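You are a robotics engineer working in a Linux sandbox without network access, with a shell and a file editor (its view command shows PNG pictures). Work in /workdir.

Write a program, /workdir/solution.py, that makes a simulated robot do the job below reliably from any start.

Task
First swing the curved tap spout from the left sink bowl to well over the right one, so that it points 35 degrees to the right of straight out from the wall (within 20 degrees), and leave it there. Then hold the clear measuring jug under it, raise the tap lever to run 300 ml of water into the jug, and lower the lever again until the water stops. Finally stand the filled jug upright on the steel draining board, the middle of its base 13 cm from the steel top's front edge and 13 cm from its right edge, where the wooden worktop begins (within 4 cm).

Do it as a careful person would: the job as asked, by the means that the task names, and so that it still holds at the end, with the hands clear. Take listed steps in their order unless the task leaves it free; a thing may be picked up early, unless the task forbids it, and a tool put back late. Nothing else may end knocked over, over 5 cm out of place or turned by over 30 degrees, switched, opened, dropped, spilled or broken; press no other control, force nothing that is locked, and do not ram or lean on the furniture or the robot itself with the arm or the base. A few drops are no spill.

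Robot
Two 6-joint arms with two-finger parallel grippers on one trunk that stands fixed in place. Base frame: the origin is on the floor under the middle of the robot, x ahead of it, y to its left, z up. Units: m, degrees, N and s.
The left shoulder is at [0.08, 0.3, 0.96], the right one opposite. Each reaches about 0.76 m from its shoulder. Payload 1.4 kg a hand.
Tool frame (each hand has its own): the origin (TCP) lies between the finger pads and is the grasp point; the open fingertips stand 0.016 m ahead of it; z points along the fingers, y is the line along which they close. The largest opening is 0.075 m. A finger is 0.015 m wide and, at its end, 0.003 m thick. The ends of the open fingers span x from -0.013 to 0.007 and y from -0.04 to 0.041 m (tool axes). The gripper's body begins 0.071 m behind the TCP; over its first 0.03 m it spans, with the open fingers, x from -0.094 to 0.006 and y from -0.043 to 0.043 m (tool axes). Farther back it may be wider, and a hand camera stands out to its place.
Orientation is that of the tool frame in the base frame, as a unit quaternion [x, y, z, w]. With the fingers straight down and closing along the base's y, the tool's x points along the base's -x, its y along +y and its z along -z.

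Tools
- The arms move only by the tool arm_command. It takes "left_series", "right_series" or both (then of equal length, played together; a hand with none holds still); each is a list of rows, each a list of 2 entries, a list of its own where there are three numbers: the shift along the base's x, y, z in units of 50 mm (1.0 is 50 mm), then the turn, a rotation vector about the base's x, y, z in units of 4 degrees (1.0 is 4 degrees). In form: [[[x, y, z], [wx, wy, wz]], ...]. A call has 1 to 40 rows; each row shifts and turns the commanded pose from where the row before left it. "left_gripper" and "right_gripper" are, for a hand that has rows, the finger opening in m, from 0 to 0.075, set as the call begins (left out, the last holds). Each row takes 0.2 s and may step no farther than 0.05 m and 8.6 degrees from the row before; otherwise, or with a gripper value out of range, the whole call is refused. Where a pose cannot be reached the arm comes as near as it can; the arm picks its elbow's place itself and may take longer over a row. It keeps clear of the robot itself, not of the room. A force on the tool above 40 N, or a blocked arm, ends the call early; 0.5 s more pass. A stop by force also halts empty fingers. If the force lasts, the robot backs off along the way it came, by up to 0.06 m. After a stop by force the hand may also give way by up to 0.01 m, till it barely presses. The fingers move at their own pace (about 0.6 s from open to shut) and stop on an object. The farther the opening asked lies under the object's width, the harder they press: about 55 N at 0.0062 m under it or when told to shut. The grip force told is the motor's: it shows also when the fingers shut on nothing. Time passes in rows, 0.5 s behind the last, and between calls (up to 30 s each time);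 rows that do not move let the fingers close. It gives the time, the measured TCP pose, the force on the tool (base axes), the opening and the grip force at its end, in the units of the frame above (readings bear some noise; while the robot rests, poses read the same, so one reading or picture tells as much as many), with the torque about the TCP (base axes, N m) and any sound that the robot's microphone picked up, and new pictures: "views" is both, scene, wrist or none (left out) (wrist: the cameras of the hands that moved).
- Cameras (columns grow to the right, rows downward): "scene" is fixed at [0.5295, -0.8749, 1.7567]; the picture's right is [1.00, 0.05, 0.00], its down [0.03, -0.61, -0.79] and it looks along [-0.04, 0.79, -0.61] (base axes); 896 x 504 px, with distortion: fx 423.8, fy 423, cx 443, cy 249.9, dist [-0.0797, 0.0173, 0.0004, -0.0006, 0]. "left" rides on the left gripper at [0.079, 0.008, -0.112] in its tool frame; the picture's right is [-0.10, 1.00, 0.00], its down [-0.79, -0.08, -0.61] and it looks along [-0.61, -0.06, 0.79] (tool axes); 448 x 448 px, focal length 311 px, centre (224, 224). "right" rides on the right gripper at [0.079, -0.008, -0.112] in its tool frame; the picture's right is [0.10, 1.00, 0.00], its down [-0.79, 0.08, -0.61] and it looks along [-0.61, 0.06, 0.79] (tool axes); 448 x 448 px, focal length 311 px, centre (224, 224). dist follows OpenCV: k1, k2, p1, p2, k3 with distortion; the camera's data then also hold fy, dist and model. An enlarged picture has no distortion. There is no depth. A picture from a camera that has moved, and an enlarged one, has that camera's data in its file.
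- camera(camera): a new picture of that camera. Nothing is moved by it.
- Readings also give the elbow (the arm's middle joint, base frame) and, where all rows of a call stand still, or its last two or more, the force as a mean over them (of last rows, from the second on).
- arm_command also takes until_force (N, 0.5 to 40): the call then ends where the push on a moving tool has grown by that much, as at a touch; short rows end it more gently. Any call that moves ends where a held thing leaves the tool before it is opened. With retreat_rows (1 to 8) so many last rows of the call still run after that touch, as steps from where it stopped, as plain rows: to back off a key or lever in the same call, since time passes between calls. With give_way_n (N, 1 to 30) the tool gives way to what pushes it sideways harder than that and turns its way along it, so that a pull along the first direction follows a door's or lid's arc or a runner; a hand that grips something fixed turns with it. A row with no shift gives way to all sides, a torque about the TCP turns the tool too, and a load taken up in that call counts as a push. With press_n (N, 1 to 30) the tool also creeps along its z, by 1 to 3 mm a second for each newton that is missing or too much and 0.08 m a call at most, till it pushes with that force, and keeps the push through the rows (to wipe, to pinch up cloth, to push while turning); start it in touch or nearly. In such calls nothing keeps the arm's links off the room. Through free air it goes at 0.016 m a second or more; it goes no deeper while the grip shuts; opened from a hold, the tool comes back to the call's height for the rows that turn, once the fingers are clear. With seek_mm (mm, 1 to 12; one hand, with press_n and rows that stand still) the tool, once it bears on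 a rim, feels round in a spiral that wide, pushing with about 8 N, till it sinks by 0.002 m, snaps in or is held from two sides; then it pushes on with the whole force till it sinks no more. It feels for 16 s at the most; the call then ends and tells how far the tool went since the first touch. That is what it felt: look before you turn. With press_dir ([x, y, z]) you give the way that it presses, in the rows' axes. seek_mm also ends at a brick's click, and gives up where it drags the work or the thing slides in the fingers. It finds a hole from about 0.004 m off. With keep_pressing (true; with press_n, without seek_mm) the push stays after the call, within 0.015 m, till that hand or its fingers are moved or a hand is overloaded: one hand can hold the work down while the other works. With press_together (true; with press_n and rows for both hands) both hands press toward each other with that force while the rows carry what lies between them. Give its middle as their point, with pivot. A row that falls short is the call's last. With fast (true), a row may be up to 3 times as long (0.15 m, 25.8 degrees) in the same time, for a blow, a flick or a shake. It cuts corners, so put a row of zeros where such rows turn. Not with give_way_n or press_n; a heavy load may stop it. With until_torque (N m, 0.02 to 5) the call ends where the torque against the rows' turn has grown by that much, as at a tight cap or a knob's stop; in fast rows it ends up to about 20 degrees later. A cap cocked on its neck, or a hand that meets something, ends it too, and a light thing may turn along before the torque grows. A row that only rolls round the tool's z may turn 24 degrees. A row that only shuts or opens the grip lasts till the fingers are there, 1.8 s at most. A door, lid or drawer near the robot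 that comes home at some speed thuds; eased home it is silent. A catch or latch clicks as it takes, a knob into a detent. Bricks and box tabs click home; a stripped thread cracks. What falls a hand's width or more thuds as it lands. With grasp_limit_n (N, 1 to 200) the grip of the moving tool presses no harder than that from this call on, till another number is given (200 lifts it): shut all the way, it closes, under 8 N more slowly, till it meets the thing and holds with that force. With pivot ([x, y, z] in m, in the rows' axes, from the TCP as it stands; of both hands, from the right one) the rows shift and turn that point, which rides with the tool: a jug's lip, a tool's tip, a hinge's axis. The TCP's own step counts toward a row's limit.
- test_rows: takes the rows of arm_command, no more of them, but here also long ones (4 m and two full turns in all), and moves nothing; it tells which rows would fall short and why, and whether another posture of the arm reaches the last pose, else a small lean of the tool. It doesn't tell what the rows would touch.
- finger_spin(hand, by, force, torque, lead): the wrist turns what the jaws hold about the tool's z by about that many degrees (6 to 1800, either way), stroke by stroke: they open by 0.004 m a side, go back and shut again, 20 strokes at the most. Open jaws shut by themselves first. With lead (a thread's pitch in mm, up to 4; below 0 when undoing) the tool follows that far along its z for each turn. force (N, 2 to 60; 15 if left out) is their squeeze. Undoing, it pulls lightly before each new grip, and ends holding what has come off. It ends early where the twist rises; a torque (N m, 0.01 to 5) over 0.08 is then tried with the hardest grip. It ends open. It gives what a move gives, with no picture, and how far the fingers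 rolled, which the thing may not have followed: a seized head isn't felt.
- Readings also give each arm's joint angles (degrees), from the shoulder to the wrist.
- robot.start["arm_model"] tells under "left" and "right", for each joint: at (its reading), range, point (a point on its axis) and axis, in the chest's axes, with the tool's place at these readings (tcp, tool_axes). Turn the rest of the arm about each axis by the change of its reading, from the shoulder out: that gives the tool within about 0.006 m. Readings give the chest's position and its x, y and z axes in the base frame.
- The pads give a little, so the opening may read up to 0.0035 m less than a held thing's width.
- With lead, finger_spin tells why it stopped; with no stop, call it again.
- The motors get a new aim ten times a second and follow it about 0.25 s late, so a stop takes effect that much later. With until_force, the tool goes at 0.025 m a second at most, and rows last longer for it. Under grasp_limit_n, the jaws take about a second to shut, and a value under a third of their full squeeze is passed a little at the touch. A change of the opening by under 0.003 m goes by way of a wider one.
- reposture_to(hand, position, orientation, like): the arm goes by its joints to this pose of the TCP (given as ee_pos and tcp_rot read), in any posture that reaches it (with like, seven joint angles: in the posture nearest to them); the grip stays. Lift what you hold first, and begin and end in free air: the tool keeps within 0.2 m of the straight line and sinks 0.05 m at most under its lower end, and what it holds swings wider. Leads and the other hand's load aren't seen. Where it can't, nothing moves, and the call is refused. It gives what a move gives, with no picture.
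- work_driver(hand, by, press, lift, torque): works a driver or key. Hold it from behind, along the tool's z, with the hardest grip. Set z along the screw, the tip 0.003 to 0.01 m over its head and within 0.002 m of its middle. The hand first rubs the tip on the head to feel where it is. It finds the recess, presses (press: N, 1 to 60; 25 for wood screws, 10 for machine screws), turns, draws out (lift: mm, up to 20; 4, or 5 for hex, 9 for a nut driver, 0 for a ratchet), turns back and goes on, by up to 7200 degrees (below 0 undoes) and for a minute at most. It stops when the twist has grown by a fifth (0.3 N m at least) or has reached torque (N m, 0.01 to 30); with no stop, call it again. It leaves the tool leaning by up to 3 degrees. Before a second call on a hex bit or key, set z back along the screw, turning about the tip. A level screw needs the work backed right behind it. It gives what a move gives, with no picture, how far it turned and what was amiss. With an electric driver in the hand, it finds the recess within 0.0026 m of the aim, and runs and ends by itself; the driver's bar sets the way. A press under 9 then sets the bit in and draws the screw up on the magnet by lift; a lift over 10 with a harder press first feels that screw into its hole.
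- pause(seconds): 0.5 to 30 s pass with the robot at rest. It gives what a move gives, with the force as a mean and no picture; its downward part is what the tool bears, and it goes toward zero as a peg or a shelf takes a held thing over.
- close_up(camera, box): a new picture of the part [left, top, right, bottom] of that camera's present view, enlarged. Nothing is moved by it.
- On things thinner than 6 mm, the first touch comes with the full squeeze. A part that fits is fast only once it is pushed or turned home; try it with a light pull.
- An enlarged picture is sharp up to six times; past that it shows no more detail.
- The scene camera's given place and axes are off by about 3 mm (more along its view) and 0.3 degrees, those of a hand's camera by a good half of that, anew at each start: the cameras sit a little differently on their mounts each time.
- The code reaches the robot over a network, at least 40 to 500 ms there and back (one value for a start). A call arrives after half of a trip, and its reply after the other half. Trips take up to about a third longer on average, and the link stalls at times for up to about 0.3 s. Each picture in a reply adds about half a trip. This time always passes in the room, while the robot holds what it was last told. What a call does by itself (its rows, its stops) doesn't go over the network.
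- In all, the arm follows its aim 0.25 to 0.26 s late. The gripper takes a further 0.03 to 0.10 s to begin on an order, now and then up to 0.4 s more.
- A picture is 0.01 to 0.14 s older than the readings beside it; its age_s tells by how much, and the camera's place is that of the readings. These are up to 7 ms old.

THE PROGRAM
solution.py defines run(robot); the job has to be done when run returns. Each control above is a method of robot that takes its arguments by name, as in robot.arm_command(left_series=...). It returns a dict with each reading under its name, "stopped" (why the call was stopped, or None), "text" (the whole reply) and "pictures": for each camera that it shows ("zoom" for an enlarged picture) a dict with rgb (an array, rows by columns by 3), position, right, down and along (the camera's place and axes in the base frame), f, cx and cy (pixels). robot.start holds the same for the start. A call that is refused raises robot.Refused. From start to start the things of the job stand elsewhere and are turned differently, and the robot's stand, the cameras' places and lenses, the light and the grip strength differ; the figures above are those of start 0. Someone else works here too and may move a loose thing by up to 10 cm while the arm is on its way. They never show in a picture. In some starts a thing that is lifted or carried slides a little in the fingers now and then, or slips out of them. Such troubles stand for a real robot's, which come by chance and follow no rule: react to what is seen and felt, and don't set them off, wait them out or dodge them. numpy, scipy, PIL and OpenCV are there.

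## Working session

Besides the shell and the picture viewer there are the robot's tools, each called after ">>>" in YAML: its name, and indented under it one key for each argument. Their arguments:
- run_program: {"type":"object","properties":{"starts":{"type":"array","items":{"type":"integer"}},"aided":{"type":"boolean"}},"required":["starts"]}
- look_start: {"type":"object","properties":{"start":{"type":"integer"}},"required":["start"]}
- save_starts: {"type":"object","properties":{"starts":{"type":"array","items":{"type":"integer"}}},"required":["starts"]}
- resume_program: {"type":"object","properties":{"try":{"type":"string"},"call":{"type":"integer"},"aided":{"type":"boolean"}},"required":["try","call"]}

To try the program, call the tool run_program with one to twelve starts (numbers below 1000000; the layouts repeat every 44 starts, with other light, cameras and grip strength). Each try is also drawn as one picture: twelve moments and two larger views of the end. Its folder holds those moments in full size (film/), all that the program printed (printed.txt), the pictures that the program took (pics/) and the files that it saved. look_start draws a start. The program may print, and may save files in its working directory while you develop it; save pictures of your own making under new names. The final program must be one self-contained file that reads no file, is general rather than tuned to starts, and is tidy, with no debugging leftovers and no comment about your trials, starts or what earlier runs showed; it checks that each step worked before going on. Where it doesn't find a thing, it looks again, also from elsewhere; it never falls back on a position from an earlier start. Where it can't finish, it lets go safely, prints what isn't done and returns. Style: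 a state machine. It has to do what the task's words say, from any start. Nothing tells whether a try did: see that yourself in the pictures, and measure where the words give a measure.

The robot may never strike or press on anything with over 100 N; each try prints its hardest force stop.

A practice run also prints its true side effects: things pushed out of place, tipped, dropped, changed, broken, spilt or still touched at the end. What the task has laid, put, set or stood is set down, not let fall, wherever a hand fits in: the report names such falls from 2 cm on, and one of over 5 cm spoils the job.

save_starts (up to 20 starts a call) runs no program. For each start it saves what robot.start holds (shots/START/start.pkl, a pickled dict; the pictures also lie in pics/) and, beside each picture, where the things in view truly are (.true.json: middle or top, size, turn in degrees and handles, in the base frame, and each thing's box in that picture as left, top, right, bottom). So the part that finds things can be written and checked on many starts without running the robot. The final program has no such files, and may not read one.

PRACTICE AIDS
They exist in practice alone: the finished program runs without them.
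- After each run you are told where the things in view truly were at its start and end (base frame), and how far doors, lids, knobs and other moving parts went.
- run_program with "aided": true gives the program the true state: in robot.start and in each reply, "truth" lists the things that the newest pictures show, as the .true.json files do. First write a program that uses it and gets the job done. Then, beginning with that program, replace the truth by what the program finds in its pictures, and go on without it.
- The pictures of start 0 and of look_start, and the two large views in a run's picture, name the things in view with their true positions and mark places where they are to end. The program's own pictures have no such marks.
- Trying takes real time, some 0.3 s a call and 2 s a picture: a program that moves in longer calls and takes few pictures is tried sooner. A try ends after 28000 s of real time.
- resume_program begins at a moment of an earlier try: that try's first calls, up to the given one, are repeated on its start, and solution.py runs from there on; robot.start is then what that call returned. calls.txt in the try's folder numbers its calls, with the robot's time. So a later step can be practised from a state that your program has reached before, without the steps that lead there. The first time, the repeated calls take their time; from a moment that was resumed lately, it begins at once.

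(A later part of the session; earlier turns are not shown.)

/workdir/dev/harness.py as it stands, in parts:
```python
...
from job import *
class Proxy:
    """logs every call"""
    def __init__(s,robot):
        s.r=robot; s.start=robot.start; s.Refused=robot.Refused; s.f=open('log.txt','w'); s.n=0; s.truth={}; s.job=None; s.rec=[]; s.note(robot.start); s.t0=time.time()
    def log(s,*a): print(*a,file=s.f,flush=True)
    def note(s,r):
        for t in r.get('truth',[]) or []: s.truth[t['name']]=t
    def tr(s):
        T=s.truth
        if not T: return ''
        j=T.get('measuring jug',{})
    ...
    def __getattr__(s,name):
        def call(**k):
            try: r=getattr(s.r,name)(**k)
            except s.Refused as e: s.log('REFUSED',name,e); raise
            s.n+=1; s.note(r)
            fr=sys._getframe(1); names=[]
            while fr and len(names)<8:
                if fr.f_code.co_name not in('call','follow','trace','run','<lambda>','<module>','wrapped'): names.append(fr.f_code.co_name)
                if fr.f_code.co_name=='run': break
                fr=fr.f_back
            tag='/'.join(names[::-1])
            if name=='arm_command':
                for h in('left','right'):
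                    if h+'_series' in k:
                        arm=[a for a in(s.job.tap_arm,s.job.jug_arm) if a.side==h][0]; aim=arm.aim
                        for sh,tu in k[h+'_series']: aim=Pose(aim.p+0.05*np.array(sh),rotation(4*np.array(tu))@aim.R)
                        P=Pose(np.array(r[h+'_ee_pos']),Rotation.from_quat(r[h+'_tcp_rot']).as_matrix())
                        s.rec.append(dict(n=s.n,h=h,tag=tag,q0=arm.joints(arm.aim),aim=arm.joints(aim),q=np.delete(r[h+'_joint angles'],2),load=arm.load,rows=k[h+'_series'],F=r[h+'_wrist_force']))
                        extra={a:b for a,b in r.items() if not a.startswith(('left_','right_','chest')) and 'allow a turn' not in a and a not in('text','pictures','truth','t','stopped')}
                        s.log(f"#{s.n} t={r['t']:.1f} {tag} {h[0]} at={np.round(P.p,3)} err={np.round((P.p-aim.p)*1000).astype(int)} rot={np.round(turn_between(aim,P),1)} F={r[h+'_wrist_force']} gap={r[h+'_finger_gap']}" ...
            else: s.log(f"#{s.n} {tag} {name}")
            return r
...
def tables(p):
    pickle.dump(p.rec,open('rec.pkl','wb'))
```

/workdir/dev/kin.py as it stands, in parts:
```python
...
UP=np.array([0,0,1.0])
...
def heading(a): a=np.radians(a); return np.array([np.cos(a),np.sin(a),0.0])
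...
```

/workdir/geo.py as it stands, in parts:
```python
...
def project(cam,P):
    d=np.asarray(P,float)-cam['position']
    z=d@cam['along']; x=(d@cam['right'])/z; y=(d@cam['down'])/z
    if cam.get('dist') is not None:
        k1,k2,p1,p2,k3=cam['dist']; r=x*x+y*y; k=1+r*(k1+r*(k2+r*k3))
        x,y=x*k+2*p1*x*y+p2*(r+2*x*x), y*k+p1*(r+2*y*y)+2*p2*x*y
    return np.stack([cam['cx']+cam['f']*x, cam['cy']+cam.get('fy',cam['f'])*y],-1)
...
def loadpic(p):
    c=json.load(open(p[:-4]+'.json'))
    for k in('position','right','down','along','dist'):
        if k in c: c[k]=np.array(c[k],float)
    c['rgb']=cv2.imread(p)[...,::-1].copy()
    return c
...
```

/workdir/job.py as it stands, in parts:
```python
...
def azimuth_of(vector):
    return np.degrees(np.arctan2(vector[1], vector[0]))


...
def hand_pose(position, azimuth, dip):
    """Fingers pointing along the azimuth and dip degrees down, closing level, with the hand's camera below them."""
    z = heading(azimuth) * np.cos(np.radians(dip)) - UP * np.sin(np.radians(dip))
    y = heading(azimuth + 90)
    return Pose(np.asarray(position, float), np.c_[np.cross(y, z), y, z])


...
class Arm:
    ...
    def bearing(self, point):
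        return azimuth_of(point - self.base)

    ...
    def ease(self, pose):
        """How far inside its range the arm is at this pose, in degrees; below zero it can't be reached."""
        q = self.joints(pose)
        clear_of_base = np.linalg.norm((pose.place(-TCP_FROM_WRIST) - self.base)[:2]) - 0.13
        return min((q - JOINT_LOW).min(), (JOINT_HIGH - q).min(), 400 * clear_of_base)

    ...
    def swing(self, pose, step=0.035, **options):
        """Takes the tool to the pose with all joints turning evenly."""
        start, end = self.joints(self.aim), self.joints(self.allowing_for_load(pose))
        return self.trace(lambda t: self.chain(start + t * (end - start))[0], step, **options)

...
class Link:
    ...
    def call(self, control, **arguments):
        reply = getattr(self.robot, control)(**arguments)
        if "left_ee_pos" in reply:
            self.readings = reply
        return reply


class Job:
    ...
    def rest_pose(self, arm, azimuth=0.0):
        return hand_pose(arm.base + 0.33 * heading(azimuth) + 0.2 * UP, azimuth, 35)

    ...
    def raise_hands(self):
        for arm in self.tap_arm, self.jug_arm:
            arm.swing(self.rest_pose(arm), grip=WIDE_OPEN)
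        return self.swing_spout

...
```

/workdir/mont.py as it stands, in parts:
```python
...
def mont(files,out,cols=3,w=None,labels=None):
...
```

```bash
cd /workdir; head -24 runs/013_start1/log.txt | cut -c1-260; echo; cut -c1-230 runs/013_start4/log.txt | grep -v 'snap\|zoom close'; du -sh runs/013*
```

```text
    scene jug [0.469, -0.202, 0.969] yaw 77.0 tilt 0 foot 0.897 spout -45.0
#1 t=3.0 raise_hands/swing l at=[0.389 0.299 1.16 ] err=[-1 -1  0] rot=[ 0.2 -0.  -0.4] F=[1.3, 0.1, 5.5] gap=0.0753  
#2 t=6.3 raise_hands/swing r at=[ 0.39  -0.3    1.159] err=[ 0  0 -1] rot=[-0.3  0.4  0.1] F=[1.8, -1.0, 3.5] gap=0.0749  
#3 swing_spout/see_spout/zoom close_up
    spout jug [0.469, -0.202, 0.969] yaw 77.0 tilt 0 foot 0.897 spout -45.0
#4 t=10.3 swing_spout/swing l at=[0.601 0.423 1.161] err=[-1 -2  5] rot=[ 0.4 -0.4  0. ] F=[4.1, 0.1, 1.9] gap=0.0753  
#5 t=12.4 swing_spout/glide l at=[0.698 0.428 1.177] err=[-3  0  3] rot=[-0.2 -0.4 -0.2] F=[-11.0, -1.5, -3.7] gap=0.0753  
#6 t=13.7 swing_spout/glide l at=[0.704 0.403 1.171] err=[ 2  2 -3] rot=[-0.2  0.1 -0.2] F=[4.2, 1.1, 1.6] gap=0.0753  
#7 t=22.2 swing_spout l at=[0.698 0.216 1.177] err=[-2  3  3] rot=[-0.2 -0.6  0.3] F=[-5.5, 2.7, -2.4] gap=0.0753  
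#8 t=23.7 swing_spout/glide l at=[0.688 0.249 1.168] err=[ 3 -2 -6] rot=[ 0.4  0.6 -0.1] F=[8.6, -3.5, 0.7] gap=0.0753  
#9 t=25.8 swing_spout/glide l at=[0.594 0.225 1.153] err=[ 4  0 -3] rot=[-0.1  0.7 -0.5] F=[8.2, -1.6, -0.1] gap=0.0753  
#10 t=29.5 swing_spout/swing l at=[0.386 0.358 1.157] err=[ 1  1 -3] rot=[-0.   0.2 -0. ] F=[-1.2, -2.1, -4.3] gap=0.0753  
#11 swing_spout/see_spout/zoom close_up
    spout jug [0.469, -0.202, 0.969] yaw 77.0 tilt 0 foot 0.897 spout -44.9 lever 0.0 mixer knob 0.0
#12 t=33.5 swing_spout/swing l at=[0.601 0.424 1.162] err=[-1 -1  6] rot=[ 0.5 -0.4 -0. ] F=[-0.1, -2.0, 2.8] gap=0.0753  
#13 t=35.5 swing_spout/glide l at=[0.697 0.427 1.176] err=[-3  0  3] rot=[-0.2 -0.3 -0.3] F=[-6.0, -1.2, -2.4] gap=0.0753  
#14 t=36.9 swing_spout/glide l at=[0.703 0.402 1.172] err=[ 2  1 -2] rot=[-0.2  0.1 -0.3] F=[6.0, 1.2, 0.2] gap=0.0753  
#15 t=45.4 swing_spout l at=[0.698 0.217 1.177] err=[-2  4  3] rot=[-0.4 -0.3  0.3] F=[-7.0, 2.3, -2.2] gap=0.0753  
#16 t=46.9 swing_spout/glide l at=[0.687 0.248 1.168] err=[ 2 -2 -6] rot=[ 0.5  0.7 -0.3] F=[4.1, -1.2, 0.2] gap=0.0753  
#17 t=48.9 swing_spout/glide l at=[0.593 0.225 1.153] err=[ 3  0 -3] rot=[ 0.1  0.5 -0.4] F=[6.9, -0.9, 1.2] gap=0.0753  
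#18 t=52.6 swing_spout/swing l at=[0.388 0.357 1.156] err=[ 3  0 -4] rot=[ 0.   0.2 -0.2] F=[0.3, -2.5, -4.0] gap=0.0753  
#19 swing_spout/see_spout/zoom close_up
    spout jug [0.469, -0.202, 0.969] yaw 77.0 tilt 0 foot 0.897 spout -44.8 lever 0.0 mixer knob 0.0
#20 t=56.6 swing_spout/swing l at=[0.601 0.423 1.162] err=[-1 -1  6] rot=[ 0.5 -0.5 -0.1] F=[-1.7, -2.6, 2.4] gap=0.0753  

    scene jug [0.41, -0.476, 0.969] yaw -124.0 tilt 0 foot 0.897 spout -45.0
#1 t=3.1 raise_hands/swing l at=[0.39  0.3   1.159] err=[ 0  0 -1] rot=[-0.2  0.5 -0.2] F=[-0.7, 0.3, -1.8] gap=0.075  
#2 t=6.4 raise_hands/swing r at=[ 0.39  -0.3    1.158] err=[ 1  0 -2] rot=[-0.1  0.4  0.1] F=[1.5, -1.2, 2.3] gap=0.075  
    spout jug [0.41, -0.476, 0.969] yaw -124.0 tilt 0 foot 0.897 spout -45.0
#4 t=10.4 swing_spout/swing l at=[0.607 0.211 1.163] err=[-1  3  6] rot=[ 0.  -0.5  0.3] F=[-0.1, 0.9, 2.9] gap=0.075  
#5 t=12.4 swing_spout/glide l at=[0.697 0.175 1.178] err=[-3  2  4] rot=[-0.4 -0.3 -0.4] F=[-10.2, 2.0, -3.4] gap=0.075  
#6 t=13.7 swing_spout/glide l at=[0.692 0.15  1.171] err=[ 2  2 -3] rot=[-0.3  0.4 -0.3] F=[3.9, 1.0, -0.5] gap=0.075  
#7 t=22.2 swing_spout l at=[ 0.69  -0.034  1.186] err=[-1  8 12] rot=[-1.  -1.2  1.1] F=[-7.7, 5.9, -2.7] gap=0.075  
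#8 t=23.4 swing_spout/glide l at=[ 0.688 -0.007  1.161] err=[  2  -3 -13] rot=[ 1.   1.5 -0. ] F=[11.2, -8.1, 4.2] gap=0.075  
#9 t=25.5 swing_spout/glide l at=[0.591 0.006 1.15 ] err=[ 3 -1 -6] rot=[ 0.2  0.9 -0.2] F=[8.5, -6.1, 1.8] gap=0.075  
#10 t=29.8 swing_spout/swing l at=[0.387 0.358 1.161] err=[2 1 1] rot=[ 0.2 -0.5 -0.2] F=[1.2, -1.7, -0.3] gap=0.075  
    spout jug [0.41, -0.476, 0.969] yaw -124.0 tilt 0 foot 0.897 spout 35.8 lever 0.0 mixer knob 0.0
    board jug [0.41, -0.476, 0.969] yaw -124.0 tilt 0 foot 0.897 spout 35.8 lever 0.0 mixer knob 0.0
#13 t=33.5 turn_jug/swing r at=[ 0.432 -0.518  1.102] err=[-1  1  2] rot=[-0.5 -0.1 -0.2] F=[-6.6, 7.6, -8.8] gap=0.0547  
    above rim jug [0.41, -0.476, 0.969] yaw -124.0 tilt 0 foot 0.897 spout 35.8 lever 0.0 mixer knob 0.0
#15 t=35.9 turn_jug/glide r at=[ 0.434 -0.52   1.026] err=[ 0 -1 -4] rot=[ 0.2  0.7 -0.1] F=[4.2, -4.0, 2.7] gap=0.0547  
#16 t=37.0 turn_jug/settle r at=[ 0.433 -0.52   1.03 ] err=[ 0 -1 -4] rot=[-0.1  0.8 -0.3] F=[2.0, -1.3, 0.6] gap=0.0547  
#17 t=38.6 turn_jug/set_grip r at=[ 0.433 -0.52   1.03 ] err=[ 0 -1 -4] rot=[-0.3  0.5 -0.2] F=[2.3, -1.9, -0.4] gap=0.0046  
    pinched jug [0.41, -0.473, 0.97] yaw -125.0 tilt 1 foot 0.896 spout 35.8 lever 0.0 mixer knob 0.0
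    pinched zoom jug [0.41, -0.473, 0.97] yaw -125.0 tilt 1 foot 0.896 spout 35.8 lever 0.0 mixer knob 0.0
#20 t=40.5 turn_jug/glide r at=[ 0.431 -0.518  1.05 ] err=[-4  0 -4] rot=[-0.4  0.8 -0.1] F=[-4.9, 6.5, -6.9] gap=0.0046  
    lifted jug [0.408, -0.471, 0.99] yaw -125.0 tilt 1 foot 0.916 spout 35.8 lever 0.0 mixer knob 0.0
#22 t=44.6 turn_jug r at=[ 0.422 -0.497  1.046] err=[-2 -1 -9] rot=[0.6 1.7 0.5] F=[1.8, -2.4, -1.8] gap=0.0046  
    turned jug [0.442, -0.451, 0.984] yaw 178.0 tilt 3 foot 0.906 spout 35.8 lever 0.0 mixer knob 0.0
#24 t=46.7 turn_jug/glide r at=[ 0.423 -0.497  1.033] err=[ 0 -1  3] rot=[-0.2 -0.3  0.2] F=[0.9, -0.7, 2.5] gap=0.0046  
#25 t=48.2 turn_jug/set_grip r at=[ 0.423 -0.497  1.033] err=[ 0 -1  3] rot=[-0.2 -0.3  0.2] F=[-0.8, -0.3, 0.0] gap=0.0443  
#26 t=50.4 turn_jug/glide r at=[ 0.421 -0.496  1.101] err=[-2  0  1] rot=[-0.2 -0.2  0.1] F=[-4.0, 1.9, -3.7] gap=0.0443  
#27 t=53.1 turn_jug/swing r at=[ 0.39  -0.301  1.16 ] err=[ 0 -1  0] rot=[ 0.3  0.5 -0.5] F=[2.1, -0.9, 4.4] gap=0.075  
    board jug [0.443, -0.451, 0.969] yaw 178.0 tilt 0 foot 0.897 spout 35.8 lever 0.0 mixer knob 0.0
#29 t=55.6 take_jug/swing r at=[ 0.322 -0.447  1.114] err=[ 0  0 -1] rot=[ 0.1  0.3 -0.3] F=[2.2, -1.5, 4.9] gap=0.075  
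#30 t=57.9 take_jug/glide r at=[ 0.321 -0.448  0.989] err=[-1 -1  4] rot=[-0.5 -0.3 -0.1] F=[-1.4, 0.4, 2.0] gap=0.075  
    before handle jug [0.443, -0.451, 0.969] yaw 178.0 tilt 0 foot 0.897 spout 35.8 lever 0.0 mixer knob 0.0
#32 t=60.5 take_jug/glide r at=[ 0.388 -0.447  0.982] err=[-4  2 -3] rot=[0.4 0.3 0. ] F=[-2.9, 1.7, -0.7] gap=0.075  
#33 t=61.6 take_jug/settle r at=[ 0.394 -0.449  0.986] err=[-2  2 -3] rot=[0.2 0.1 0.2] F=[-3.2, 1.1, 1.8] gap=0.075  
    at handle jug [0.443, -0.451, 0.969] yaw 178.0 tilt 0 foot 0.897 spout 35.8 lever 0.0 mixer knob 0.0
#35 t=63.6 take_jug/set_grip r at=[ 0.394 -0.45   0.987] err=[-2  1 -2] rot=[0.1 0.1 0.2] F=[-2.0, -0.4, 0.5] gap=0.0181  
    gripped jug [0.453, -0.452, 0.971] yaw 175.0 tilt 2 foot 0.895 spout 35.8 lever 0.0 mixer knob 0.0
    gripped zoom jug [0.453, -0.452, 0.971] yaw 175.0 tilt 2 foot 0.895 spout 35.8 lever 0.0 mixer knob 0.0
#38 t=66.1 take_jug/glide r at=[ 0.388 -0.447  1.012] err=[ -5   3 -20] rot=[ 2.1  3.2 -0.5] F=[0.5, 0.3, -4.2] gap=0.0181  
    lifted jug [0.446, -0.448, 0.993] yaw 175.0 tilt 4 foot 0.914 spout 35.8 lever 0.0 mixer knob 0.0
#40 t=72.9 hold_under_spout/carry r at=[ 0.551 -0.073  1.023] err=[ -7  -5 -17] rot=[-1.4  2.7 -0.3] F=[-4.5, -3.0, -3.2] gap=0.0181  
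#41 t=75.8 hold_under_spout/carry r at=[ 0.613 -0.043  0.972] err=[ -9  -6 -19] rot=[-1.7  3.5 -0.1] F=[-6.5, -3.5, -2.1] gap=0.0181  
    under jug [0.667, -0.026, 0.95] yaw -157.0 tilt 3 foot 0.873 spout 35.8 lever 0.0 mixer knob 0.0
#43 t=77.1 hold_under_spout/settle r at=[ 0.621 -0.038  0.98 ] err=[ -8  -5 -18] rot=[-1.7  3.3 -0.2] F=[-2.4, -2.5, -1.1] gap=0.0181  
    under settled jug [0.676, -0.02, 0.961] yaw -157.0 tilt 0 foot 0.889 spout 35.8 lever 0.0 mixer knob 0.0
    under settled zoom jug [0.676, -0.02, 0.961] yaw -157.0 tilt 0 foot 0.889 spout 35.8 lever 0.0 mixer knob 0.0
#46 t=81.4 grip_lever/swing l at=[0.648 0.171 1.087] err=[-1  3  6] rot=[-0.2 -0.4  0.2] F=[-3.7, 1.3, 0.7] gap=0.0502  
#47 t=83.3 grip_lever/glide l at=[0.725 0.153 1.036] err=[-1  3  5] rot=[-0.3 -0.5  0.2] F=[-12.8, 3.6, -0.7] gap=0.0502  
    before lever jug [0.676, -0.02, 0.961] yaw -157.0 tilt 0 foot 0.889 spout 35.8 lever 0.0 mixer knob 0.0
#49 t=86.0 grip_lever/glide l at=[0.794 0.138 1.02 ] err=[0 3 4] rot=[-0.3 -0.3  0.2] F=[-16.6, 3.0, -1.6] gap=0.0502  
#50 t=87.0 grip_lever/settle l at=[0.796 0.136 1.018] err=[0 4 6] rot=[-0.4 -0.6  0.2] F=[-11.1, 3.4, -0.6] gap=0.0502  
    at lever jug [0.676, -0.02, 0.961] yaw -157.0 tilt 0 foot 0.889 spout 35.8 lever 0.0 mixer knob 0.0
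#52 t=89.3 grip_lever/set_grip l at=[0.796 0.135 1.018] err=[0 3 6] rot=[-1.2 -0.   0.6] F=[-6.9, 1.3, 0.9] gap=0.0084  
#53 t=94.4 fill/run_water l at=[0.797 0.134 1.019] err=[2 5 8] rot=[-3.9 -0.1  1. ] F=[13.8, -2.6, 0.8] gap=0.0082  
    filled jug [0.675, -0.019, 0.961] yaw -157.0 tilt 0 foot 0.888 spout 35.8 lever -0.0 mixer knob -0.5
#55 fill pause
    calm jug [0.675, -0.019, 0.96] yaw -157.0 tilt 0 foot 0.887 spout 35.8 lever -0.0 mixer knob -0.5
#57 t=100.2 fill/run_water l at=[0.797 0.134 1.019] err=[2 5 8] rot=[-3.9 -0.2  1.1] F=[11.5, -2.6, 2.4] gap=0.0082  
    filled jug [0.673, -0.02, 0.955] yaw -157.0 tilt 1 foot 0.881 spout 35.8 lever -0.0 mixer knob -0.9
#59 fill pause
    calm jug [0.673, -0.02, 0.955] yaw -157.0 tilt 1 foot 0.88 spout 35.8 lever -0.0 mixer knob -0.9
#61 t=105.0 fill/run_water l at=[0.798 0.134 1.018] err=[3 5 7] rot=[-4.  -0.2  1.1] F=[0.8, 0.8, 1.8] gap=0.0082  
    filled jug [0.672, -0.021, 0.953] yaw -157.0 tilt 2 foot 0.878 spout 35.8 lever -0.0 mixer knob -1.1
#63 fill pause
    calm jug [0.672, -0.021, 0.953] yaw -157.0 tilt 2 foot 0.877 spout 35.8 lever -0.0 mixer knob -1.1
#65 t=109.7 fill/run_water l at=[0.797 0.134 1.019] err=[2 5 7] rot=[-4.  -0.4  1.4] F=[7.5, -1.0, 2.7] gap=0.0082  
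    filled jug [0.671, -0.021, 0.951] yaw -157.0 tilt 2 foot 0.875 spout 35.8 lever -0.0 mixer knob -0.9
#67 fill pause
    calm jug [0.671, -0.021, 0.95] yaw -157.0 tilt 2 foot 0.875 spout 35.8 lever -0.0 mixer knob -0.9
#69 t=113.4 leave_lever/set_grip l at=[0.796 0.135 1.016] err=[1 6 4] rot=[-0.7 -0.5  0.7] F=[-5.0, 1.4, 0.3] gap=0.05  
#70 t=116.2 leave_lever/glide l at=[0.728 0.15  1.019] err=[  1  -1 -11] rot=[0.7 1.3 0.1] F=[11.7, -1.9, -0.9] gap=0.05  
#71 t=118.3 leave_lever/glide l at=[0.652 0.167 1.098] err=[ 3  0 -3] rot=[ 0.4 -0.  -0. ] F=[5.3, -1.7, 0.2] gap=0.05  
#72 t=122.3 leave_lever/swing l at=[0.388 0.356 1.16 ] err=[ 3 -1  0] rot=[ 0.1 -0.2 -0.3] F=[1.4, -0.8, 0.2] gap=0.05  
#73 t=125.2 stand_jug/carry r at=[ 0.552 -0.07   1.017] err=[-10  -4 -47] rot=[-3.5  7.3 -0. ] F=[8.3, 4.5, -3.3] gap=0.0187  
    over jug [0.604, -0.051, 0.993] yaw -157.0 tilt 4 foot 0.914 spout 35.8 lever -0.0 mixer knob -0.9
#75 t=131.7 stand_jug/carry r at=[ 0.39  -0.421  1.021] err=[ -6   7 -26] rot=[0.9 6.2 2.2] F=[2.7, 1.5, -1.0] gap=0.0187  
    above goal jug [0.428, -0.464, 1.002] yaw 130.0 tilt 3 foot 0.925 spout 35.8 lever -0.0 mixer knob -0.9
    above goal zoom jug [0.428, -0.464, 1.002] yaw 130.0 tilt 3 foot 0.925 spout 35.8 lever -0.0 mixer knob -0.9
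#78 t=135.9 stand_jug/glide r at=[ 0.392 -0.422  0.986] err=[-1  2  0] rot=[0.5 0.4 0.4] F=[-1.7, 0.2, 2.0] gap=0.0187  
    down jug [0.43, -0.466, 0.97] yaw 129.0 tilt 1 foot 0.896 spout 35.8 lever -0.0 mixer knob -0.9
#80 t=138.6 stand_jug/set_grip r at=[ 0.392 -0.422  0.987] err=[-1  2  0] rot=[0.5 0.4 0.6] F=[0.3, -0.4, -0.8] gap=0.0749  
    open jug [0.429, -0.466, 0.969] yaw 130.0 tilt 0 foot 0.897 spout 35.8 lever -0.0 mixer knob -0.9
#82 t=141.3 stand_jug/glide r at=[ 0.35  -0.371  0.988] err=[ 2 -1  2] rot=[ 0.5 -0.2  0.4] F=[2.6, -1.0, -0.5] gap=0.0749  
    back jug [0.429, -0.466, 0.969] yaw 130.0 tilt 0 foot 0.897 spout 35.8 lever -0.0 mixer knob -0.9
#84 t=143.8 stand_jug/glide r at=[ 0.348 -0.372  1.114] err=[-1 -1 -3] rot=[0.4 0.1 0.3] F=[-2.3, -3.4, -5.8] gap=0.0749  
    end jug [0.429, -0.466, 0.969] yaw 130.0 tilt 0 foot 0.897 spout 35.8 lever -0.0 mixer knob -0.9
    end zoom jug [0.429, -0.466, 0.969] yaw 130.0 tilt 0 foot 0.897 spout 35.8 lever -0.0 mixer knob -0.9
152M	runs/013_start1
46M	runs/013_start4
40M	runs/013_start6
```

```bash
cd /workdir; ls -la --time-style=full-iso runs/013_start4 runs/013_start6 runs/013_start1 | cut -c24-; ls -la --time-style=full-iso solution.py; python3 - <<'E'
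import os,glob
for r in ('4','6','1'):
    f=sorted(glob.glob(f'/workdir/runs/013_start{r}/pics/*.png'),key=os.path.getmtime); t=[os.path.getmtime(x) for x in f]
    print(r,len(f),t[-1]-t[0],[round(x-t[0]) for x in t][:45])
E
tail -3 runs/013_start1/calls.txt | cut -c1-200; cat runs/013_start1/printed.txt | head; uptime
```

```text
nt    4096 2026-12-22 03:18:25.003130299 +0000 .
nt    4096 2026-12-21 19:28:07.434339636 +0000 ..
nt   53060 1970-01-01 00:00:00.000000000 +0000 calls.txt
nt    4096 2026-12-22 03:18:24.539130283 +0000 film
nt 1325767 1970-01-01 00:00:00.000000000 +0000 film.png
nt  331961 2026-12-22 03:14:32.607122290 +0000 log.txt
nt   20480 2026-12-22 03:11:57.642262506 +0000 pics
nt       0 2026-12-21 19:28:07.075298594 +0000 printed.txt
nt    1793 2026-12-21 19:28:06.066231101 +0000 solution.py



nt     4096 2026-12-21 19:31:39.598346948 +0000 .
nt     4096 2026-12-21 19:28:07.434339636 +0000 ..
nt     1737 1970-01-01 00:00:00.000000000 +0000 calls.txt
nt     4096 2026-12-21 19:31:39.570346947 +0000 film
nt  1576991 1970-01-01 00:00:00.000000000 +0000 film.png
nt 29338977 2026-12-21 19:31:21.118346311 +0000 kept.pkl
nt    10481 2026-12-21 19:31:21.070346309 +0000 log.txt
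nt     4096 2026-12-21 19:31:21.037385020 +0000 pics
nt        0 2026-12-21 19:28:08.498323957 +0000 printed.txt
nt    46194 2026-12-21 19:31:21.074346310 +0000 rec.pkl
nt     1793 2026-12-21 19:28:07.442213773 +0000 solution.py



nt     4096 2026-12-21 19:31:30.494346634 +0000 .
nt     4096 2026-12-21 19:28:07.434339636 +0000 ..
nt     1403 1970-01-01 00:00:00.000000000 +0000 calls.txt
nt     4096 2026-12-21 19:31:30.466346633 +0000 film
nt  1434322 1970-01-01 00:00:00.000000000 +0000 film.png
nt 24194626 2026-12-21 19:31:09.730345919 +0000 kept.pkl
nt     8541 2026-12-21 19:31:09.694345917 +0000 log.txt
nt     4096 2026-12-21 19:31:09.662345916 +0000 pics
nt        0 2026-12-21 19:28:06.948338138 +0000 printed.txt
nt    37979 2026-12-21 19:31:09.698345918 +0000 rec.pkl
nt     1793 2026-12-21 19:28:05.904117796 +0000 solution.py
-rw-r--r-- 1 agent agent 1793 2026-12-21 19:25:52.574334988 +0000 solution.py
4 38 0.0 [0, 0, 0, 0, 0, 0, 0, 0, 0, 0, 0, 0, 0, 0, 0, 0, 0, 0, 0, 0, 0, 0, 0, 0, 0, 0, 0, 0, 0, 0, 0, 0, 0, 0, 0, 0, 0, 0]
6 32 0.0 [0, 0, 0, 0, 0, 0, 0, 0, 0, 0, 0, 0, 0, 0, 0, 0, 0, 0, 0, 0, 0, 0, 0, 0, 0, 0, 0, 0, 0, 0, 0, 0]
1 245 0.0 [0, 0, 0, 0, 0, 0, 0, 0, 0, 0, 0, 0, 0, 0, 0, 0, 0, 0, 0, 0, 0, 0, 0, 0, 0, 0, 0, 0, 0, 0, 0, 0, 0, 0, 0, 0, 0, 0, 0, 0, 0, 0, 0, 0, 0]
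2124 5995.1 s arm_command
2125 5997.1 s arm_command
2126 6000.8 s arm_command
 03:19:12 up  8:45,  0 users,  load average: 0.18, 0.08, 0.02
```

```bash
cd /workdir; python3 - <<'E'
s=open('dev/harness.py').read()
s=s.replace("""            try: r=getattr""","""            if s.n>s.limit or time.time()-s.t0>1500: s.log('HARNESS LIMIT'); raise SystemExit('harness limit')
            try: r=getattr""").replace("class Proxy:\n","class Proxy:\n    limit=260\n")
open('dev/harness.py','w').write(s)
E
ls runs/013_start1/film | head -30; ls runs/013_start1/pics | head -8; grep -n 'force\|stop' runs/013_start1/log.txt | head -3 | cut -c1-250; grep '^    spout' runs/013_start1/log.txt | awk '{print $13}' | uniq -c | head -20
```

```text
00_0s.png
01_122s.png
02_257s.png
03_648s.png
04_1002s.png
05_1523s.png
06_2082s.png
07_2993s.png
08_3494s.png
09_4300s.png
10_5020s.png
11_6001s.png
000_left.json
000_left.png
000_right.json
000_right.png
000_scene.json
000_scene.png
004_zoom.json
004_zoom.png
573:#509 t=1462.3 swing_spout/glide l at=[0.729 0.483 1.16 ] err=[ -1  33 -14] rot=[0.7 0.5 0.8] F=[-3.6, -1.4, -0.9] gap=0.0753 stopped in row 7 (left hand): the force on the tool passed its limit at 40 N (the readings are from after the stop); the 
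574:#510 t=1464.0 swing_spout/glide l at=[0.734 0.426 1.166] err=[ 3  2 -8] rot=[-0.3  0.7  0.1] F=[5.3, 1.5, 0.9] gap=0.0753  {'stops so far': '1, the hardest at 40 N'}
575:#511 t=1472.7 swing_spout l at=[0.686 0.233 1.173] err=[-2  3  0] rot=[-0.8  0.2  0.4] F=[-5.7, 1.2, -1.4] gap=0.0753  {'stops so far': '1, the hardest at 40 N'}
      1 -45.0
      1 -44.9
      3 -44.8
      2 -44.7
      2 -44.6
     40 -44.5
      1 -44.9
      1 -45.4
      1 -46.3
      1 -47.2
      1 -48.5
      1 -49.8
      1 -51.2
      1 -53.0
      1 -55.2
      1 -57.4
      1 -59.4
      4 -60.0
      3 -59.9
    175 -59.8
```

View /workdir/runs/013_start1/film.png

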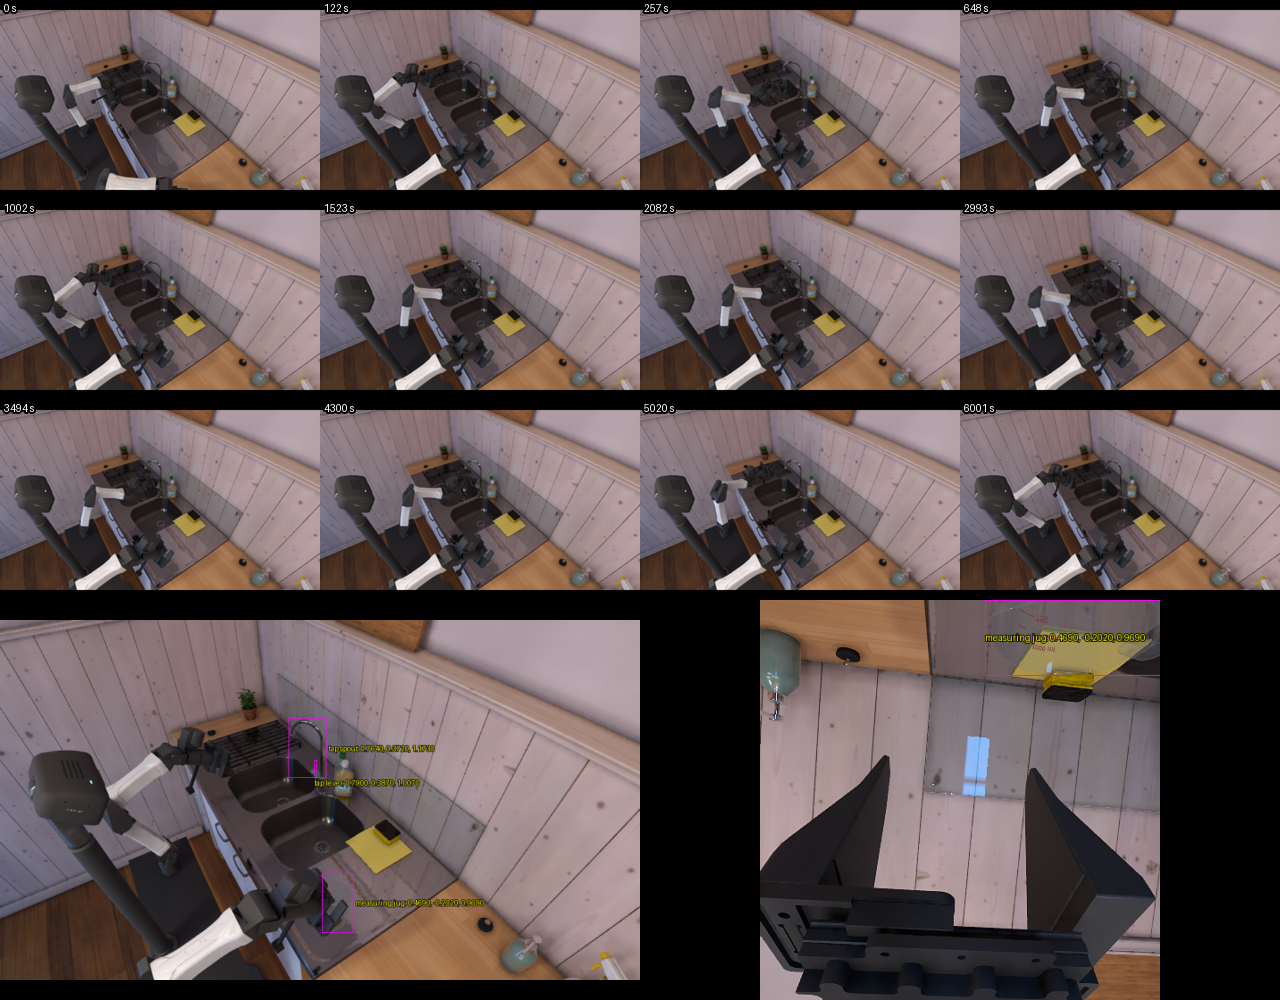

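```bash
cd /workdir; cp solution.py dev/aided1.py; cat > solution.py <<'E'
def run(robot):
    robot.camera(camera='left')
    c=robot.camera(camera='scene')['pictures']['scene']
    import numpy as np
    d=np.array([0.69,0.43,1.16])-c['position']; z=d@c['along']; u=c['cx']+c['f']*(d@c['right'])/z; v=c['cy']+c['f']*(d@c['down'])/z
    robot.close_up(camera='scene',box=[int(u-45),int(v-35),int(u+45),int(v+45)])
E
```

```text
(no output)
```

>>> resume_program:
  try: "013_start1"
  call: 5
  aided: true

```text
start 1: the program ran to its end; ended at 13 s after 3 calls; force stops 0; side effects: none; picture: runs/014_start1/film.png
truly, at the start (base frame, m): tap spout middle [0.753, 0.364, 1.173], turned to -45.0 degrees (shut 35.0, open -45.0); measuring jug middle [0.469, -0.202, 0.969], turned 77.0 degrees; steel draining board top [0.515, -0.17, 0.897], turned -90.0 degrees; power button middle [0.331, -0.363, 0.79], slid to -0.0 (shut 0.0, open 0.002)
truly, at the end (base frame, m): tap spout middle [0.753, 0.364, 1.173], turned to -45.0 degrees (shut 35.0, open -45.0); measuring jug middle [0.469, -0.202, 0.969], turned 77.0 degrees; tap lever middle [0.79, 0.387, 1.007], turned to 0.0 degrees (shut 0.0, open 32.0); tap mixer knob middle [0.79, 0.393, 0.96], turned to 0.0 degrees (shut 0.0, open 60.0); bottle cap middle [0.895, 0.324, 1.064], turned -52.0 degrees; bottle cap middle [0.863, 0.264, 1.07], turned -43.0 degrees; dish soap bottle middle [0.895, 0.324, 0.984], turned -52.0 degrees; dish soap bottle middle [0.863, 0.264, 0.987], turned -43.0 degrees
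truly, parts that move: tap spout turns from 35 (shut) to -45 (open) degrees: -45 at the start, -45 to -45 on the way, -45 at the end; power button slides from 0 (shut) to 2 (open) mm: -0 at the start, -0 to -0 on the way, -0 at the end; tap lever turns from 0 (shut) to 32 (open) degrees: 0 at the start, 0 to 0 on the way, 0 at the end; tap mixer knob turns from 0 (shut) to 60 (open) degrees: 0 at the start, 0 to 0 on the way, 0 at the end
```

```bash
cd /workdir; ls runs/014_start1/pics; python3 - <<'E'
import sys; sys.path.insert(0,'dev')
from geo import *; from mont import mont
import glob
P=np.array([.79,.328,0]); ims=[]
from kin import heading,UP
for f in sorted(glob.glob('runs/014_start1/pics/*.png')):
    if 'scene' in f or '000' in f: continue
    c=loadpic(f); im=c['rgb'][...,::-1].copy()
    t=np.linspace(0,np.pi,15); arc=np.r_[[P+UP*1.0,P+UP*1.1],P+UP*(1.183+0.07*np.sin(t))[:,None]-heading(-45)*(0.07-0.07*np.cos(t))[:,None],[P-0.14*heading(-45)+1.15*UP]]
    for p in np.r_[project(c,arc),project(c,[[.698,.428,1.177]])]: cv2.circle(im,tuple(int(v) for v in p),3,(0,0,255),-1)
    ims.append(im)
mont(ims,'v/a.png',2)
E
```

```text
008_left.json
008_left.png
009_scene.json
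009_scene.png
010_zoom.json
010_zoom.png
```

View /workdir/v/a.png

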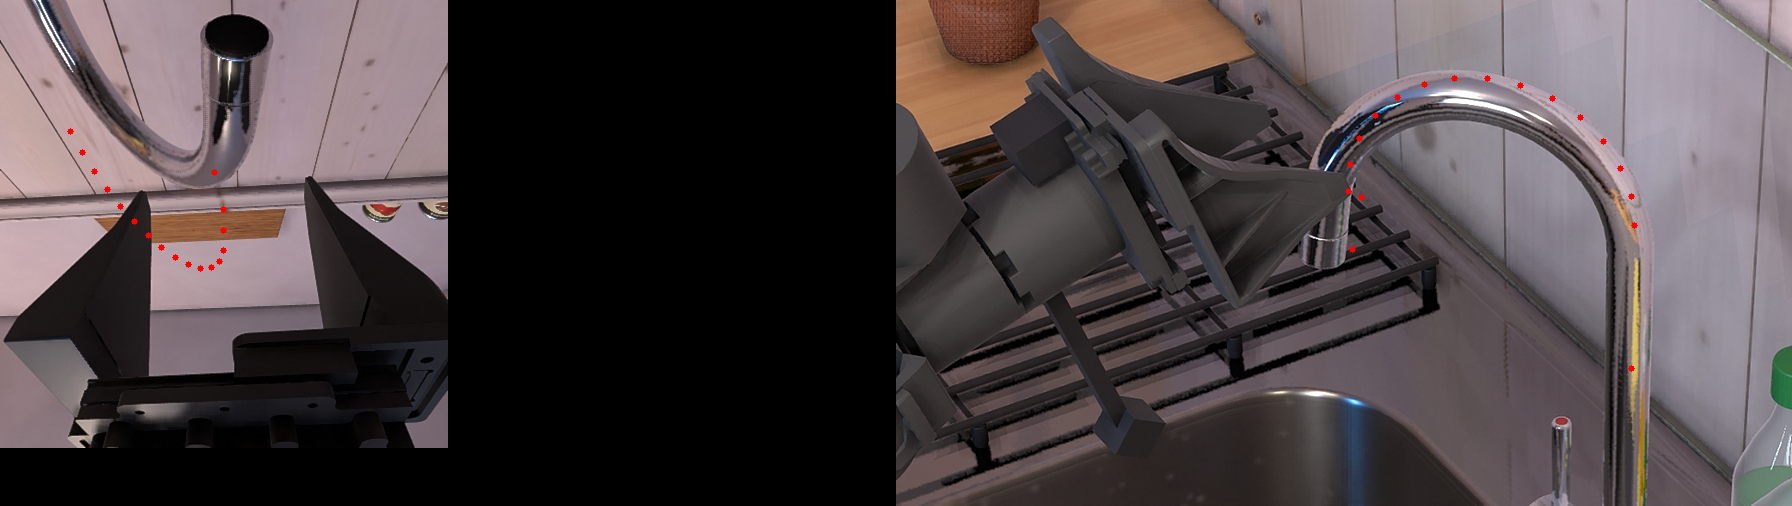

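```bash
cd /workdir; cat runs/014_start1/pics/008_left.json; echo; cat runs/014_start1/calls.txt; python3 - <<'E'
import sys; sys.path.insert(0,'dev')
from geo import *; from mont import mont
import glob
from kin import heading,UP
P=np.array([.79,.128,0]); ims=[]
for f,a in (('001',-45),('003',-45),('005',-27.7),('009',28.1)):
    c=loadpic(f'runs/008_start17/pics/{f}_left.png'); im=c['rgb'][...,::-1].copy()
    t=np.linspace(0,np.pi,15); arc=np.r_[[P+UP*1.0,P+UP*1.1],P+UP*(1.183+0.07*np.sin(t))[:,None]-heading(a)*(0.07-0.07*np.cos(t))[:,None],[P-0.14*heading(a)+1.15*UP]]
    for p in project(c,arc): cv2.circle(im,tuple(int(v) for v in p),3,(0,0,255),-1)
    ims.append(im)
for r,y0 in (('4',0.077),('6',0.128)):
  for k in pickle.load(open(f'runs/013_start{r}/kept.pkl','rb')):
    if 'lever' in k['tag']:
        c=k['pic']; im=c['rgb'][...,::-1].copy(); P=np.array([.79,y0,0])
        for p in project(c,np.r_[np.linspace(P+[0,.059,.98],P+[0,.059,1.035],6),np.linspace(P+[0,0,.96],P+[0,0,1.1],8)]): cv2.circle(im,tuple(int(v) for v in p),3,(0,0,255),-1)
        ims.append(im)
mont(ims,'v/a.png',4)
E
```

```text
{"position": [0.6015, 0.4336, 1.079], "right": [-0.0369, 0.995, 0.0929], "down": [-0.7432, -0.0895, 0.663], "along": [0.668, -0.0446, 0.7427], "f": 311.0, "cx": 224.0, "cy": 224.0, "age_s": 0.109}
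1 3.0 s arm_command
2 6.3 s arm_command
3 6.5 s close_up
4 10.3 s arm_command
5 12.3 s arm_command
6 12.5 s camera
7 12.8 s camera
8 13.1 s close_up
```

View /workdir/v/a.png

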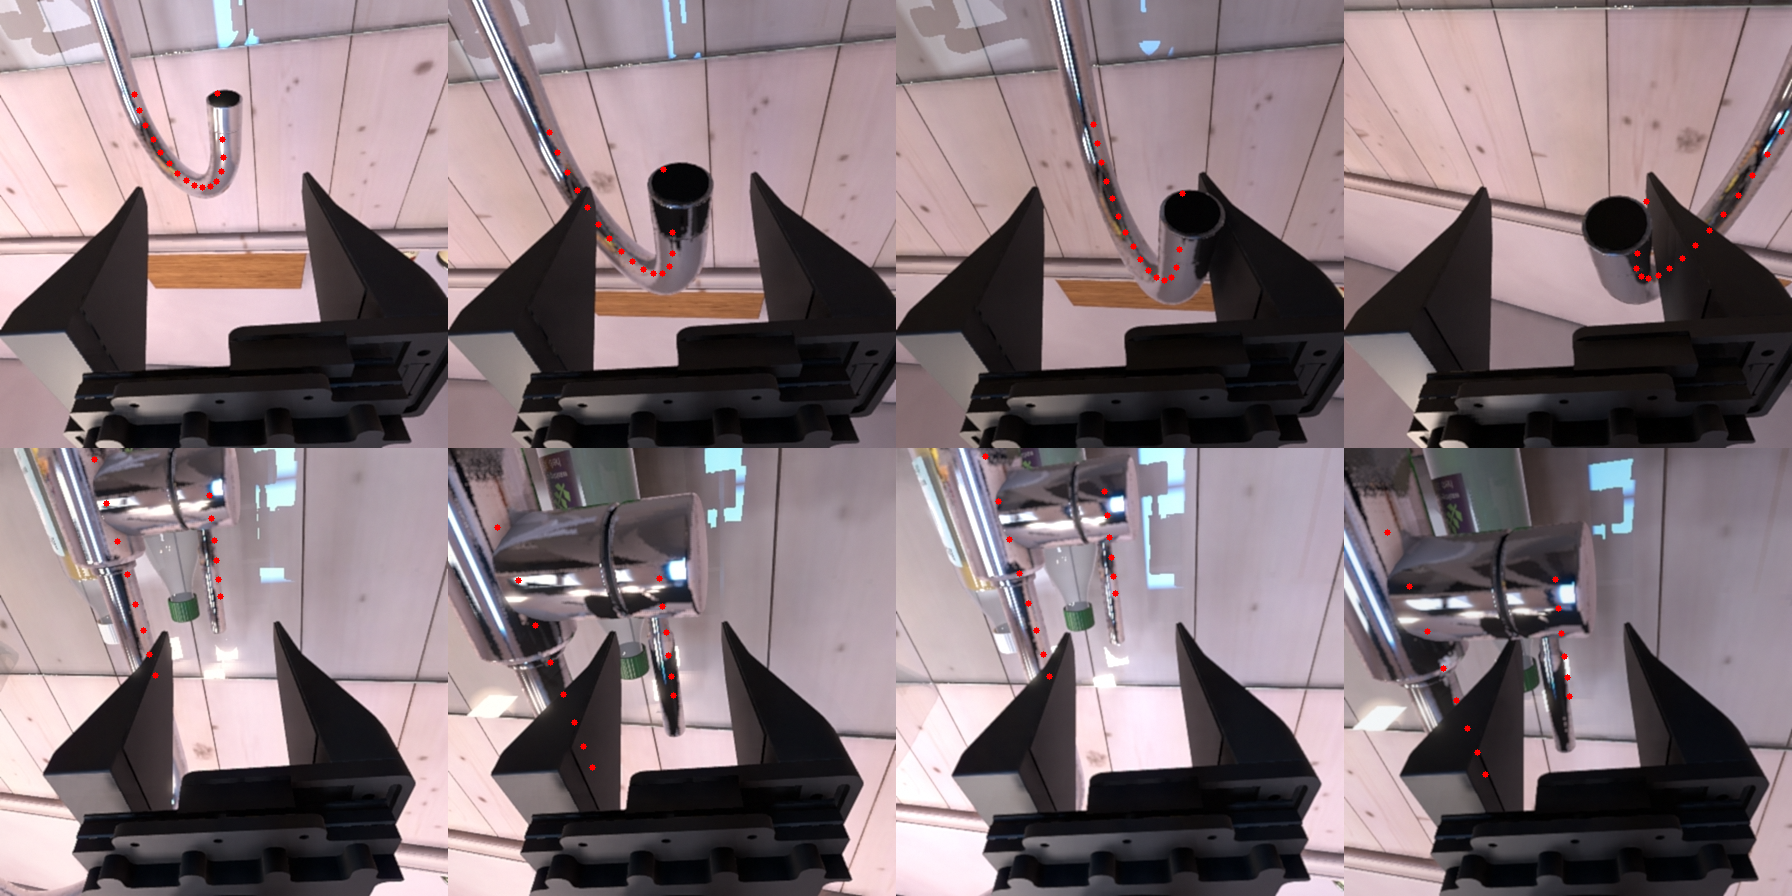

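```bash
cd /workdir
cat > solution.py <<'E'
import sys; sys.path.insert(0,'/workdir/dev')
from aided1 import *
def run(robot):
    p=Proxy(robot); j=p.job=Aided(p)
    try:
        j.tap=j.see_sink(); j.see_spout(); j.see_jug(); j.raise_hands()
        L,R=j.tap_arm,j.jug_arm
        def shoot(arm,off,dip,tag,turn=0):
            P=j.tap+off; az=azimuth_of(j.tap-P); az=arm.bearing(P)+np.clip(az-arm.bearing(P),-25,25)+turn
            pose=hand_pose(P,az,dip)
            if arm.ease(pose)<3: p.log('skip',tag); return
            arm.swing(pose,0.045); j.keep(tag,j.link.call('camera',camera=arm.side)['pictures'][arm.side])
        for k,(off,dip,turn) in enumerate([([-.36,.15,1.12],65,0),([-.28,.10,1.15],45,0),([-.22,.12,1.16],-10,0),([-.24,-.02,1.16],-10,0),([-.2,.1,1.10],20,0),([-.12,.08,1.05],2,0),([-.3,.1,1.07],5,0),([-.3,.1,1.07],20,-25)]):
            shoot(L,np.array(off),dip,f'L{k}',turn)
        L.swing(j.rest_pose(L,20),0.045)
        for k,(off,dip,turn) in enumerate([([-.36,-.4,1.14],60,0),([-.3,-.35,1.14],40,0),([-.42,-.4,1.14],25,0),([-.28,-.22,1.12],22,0),([-.24,-.19,1.02],22,0),([-.20,-.15,1.0],12,0)]):
            shoot(R,np.array(off),dip,f'R{k}',turn)
    finally: tables(p); pickle.dump(j.kept,open('kept.pkl','wb'))
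E
```

```text
(no output)
```

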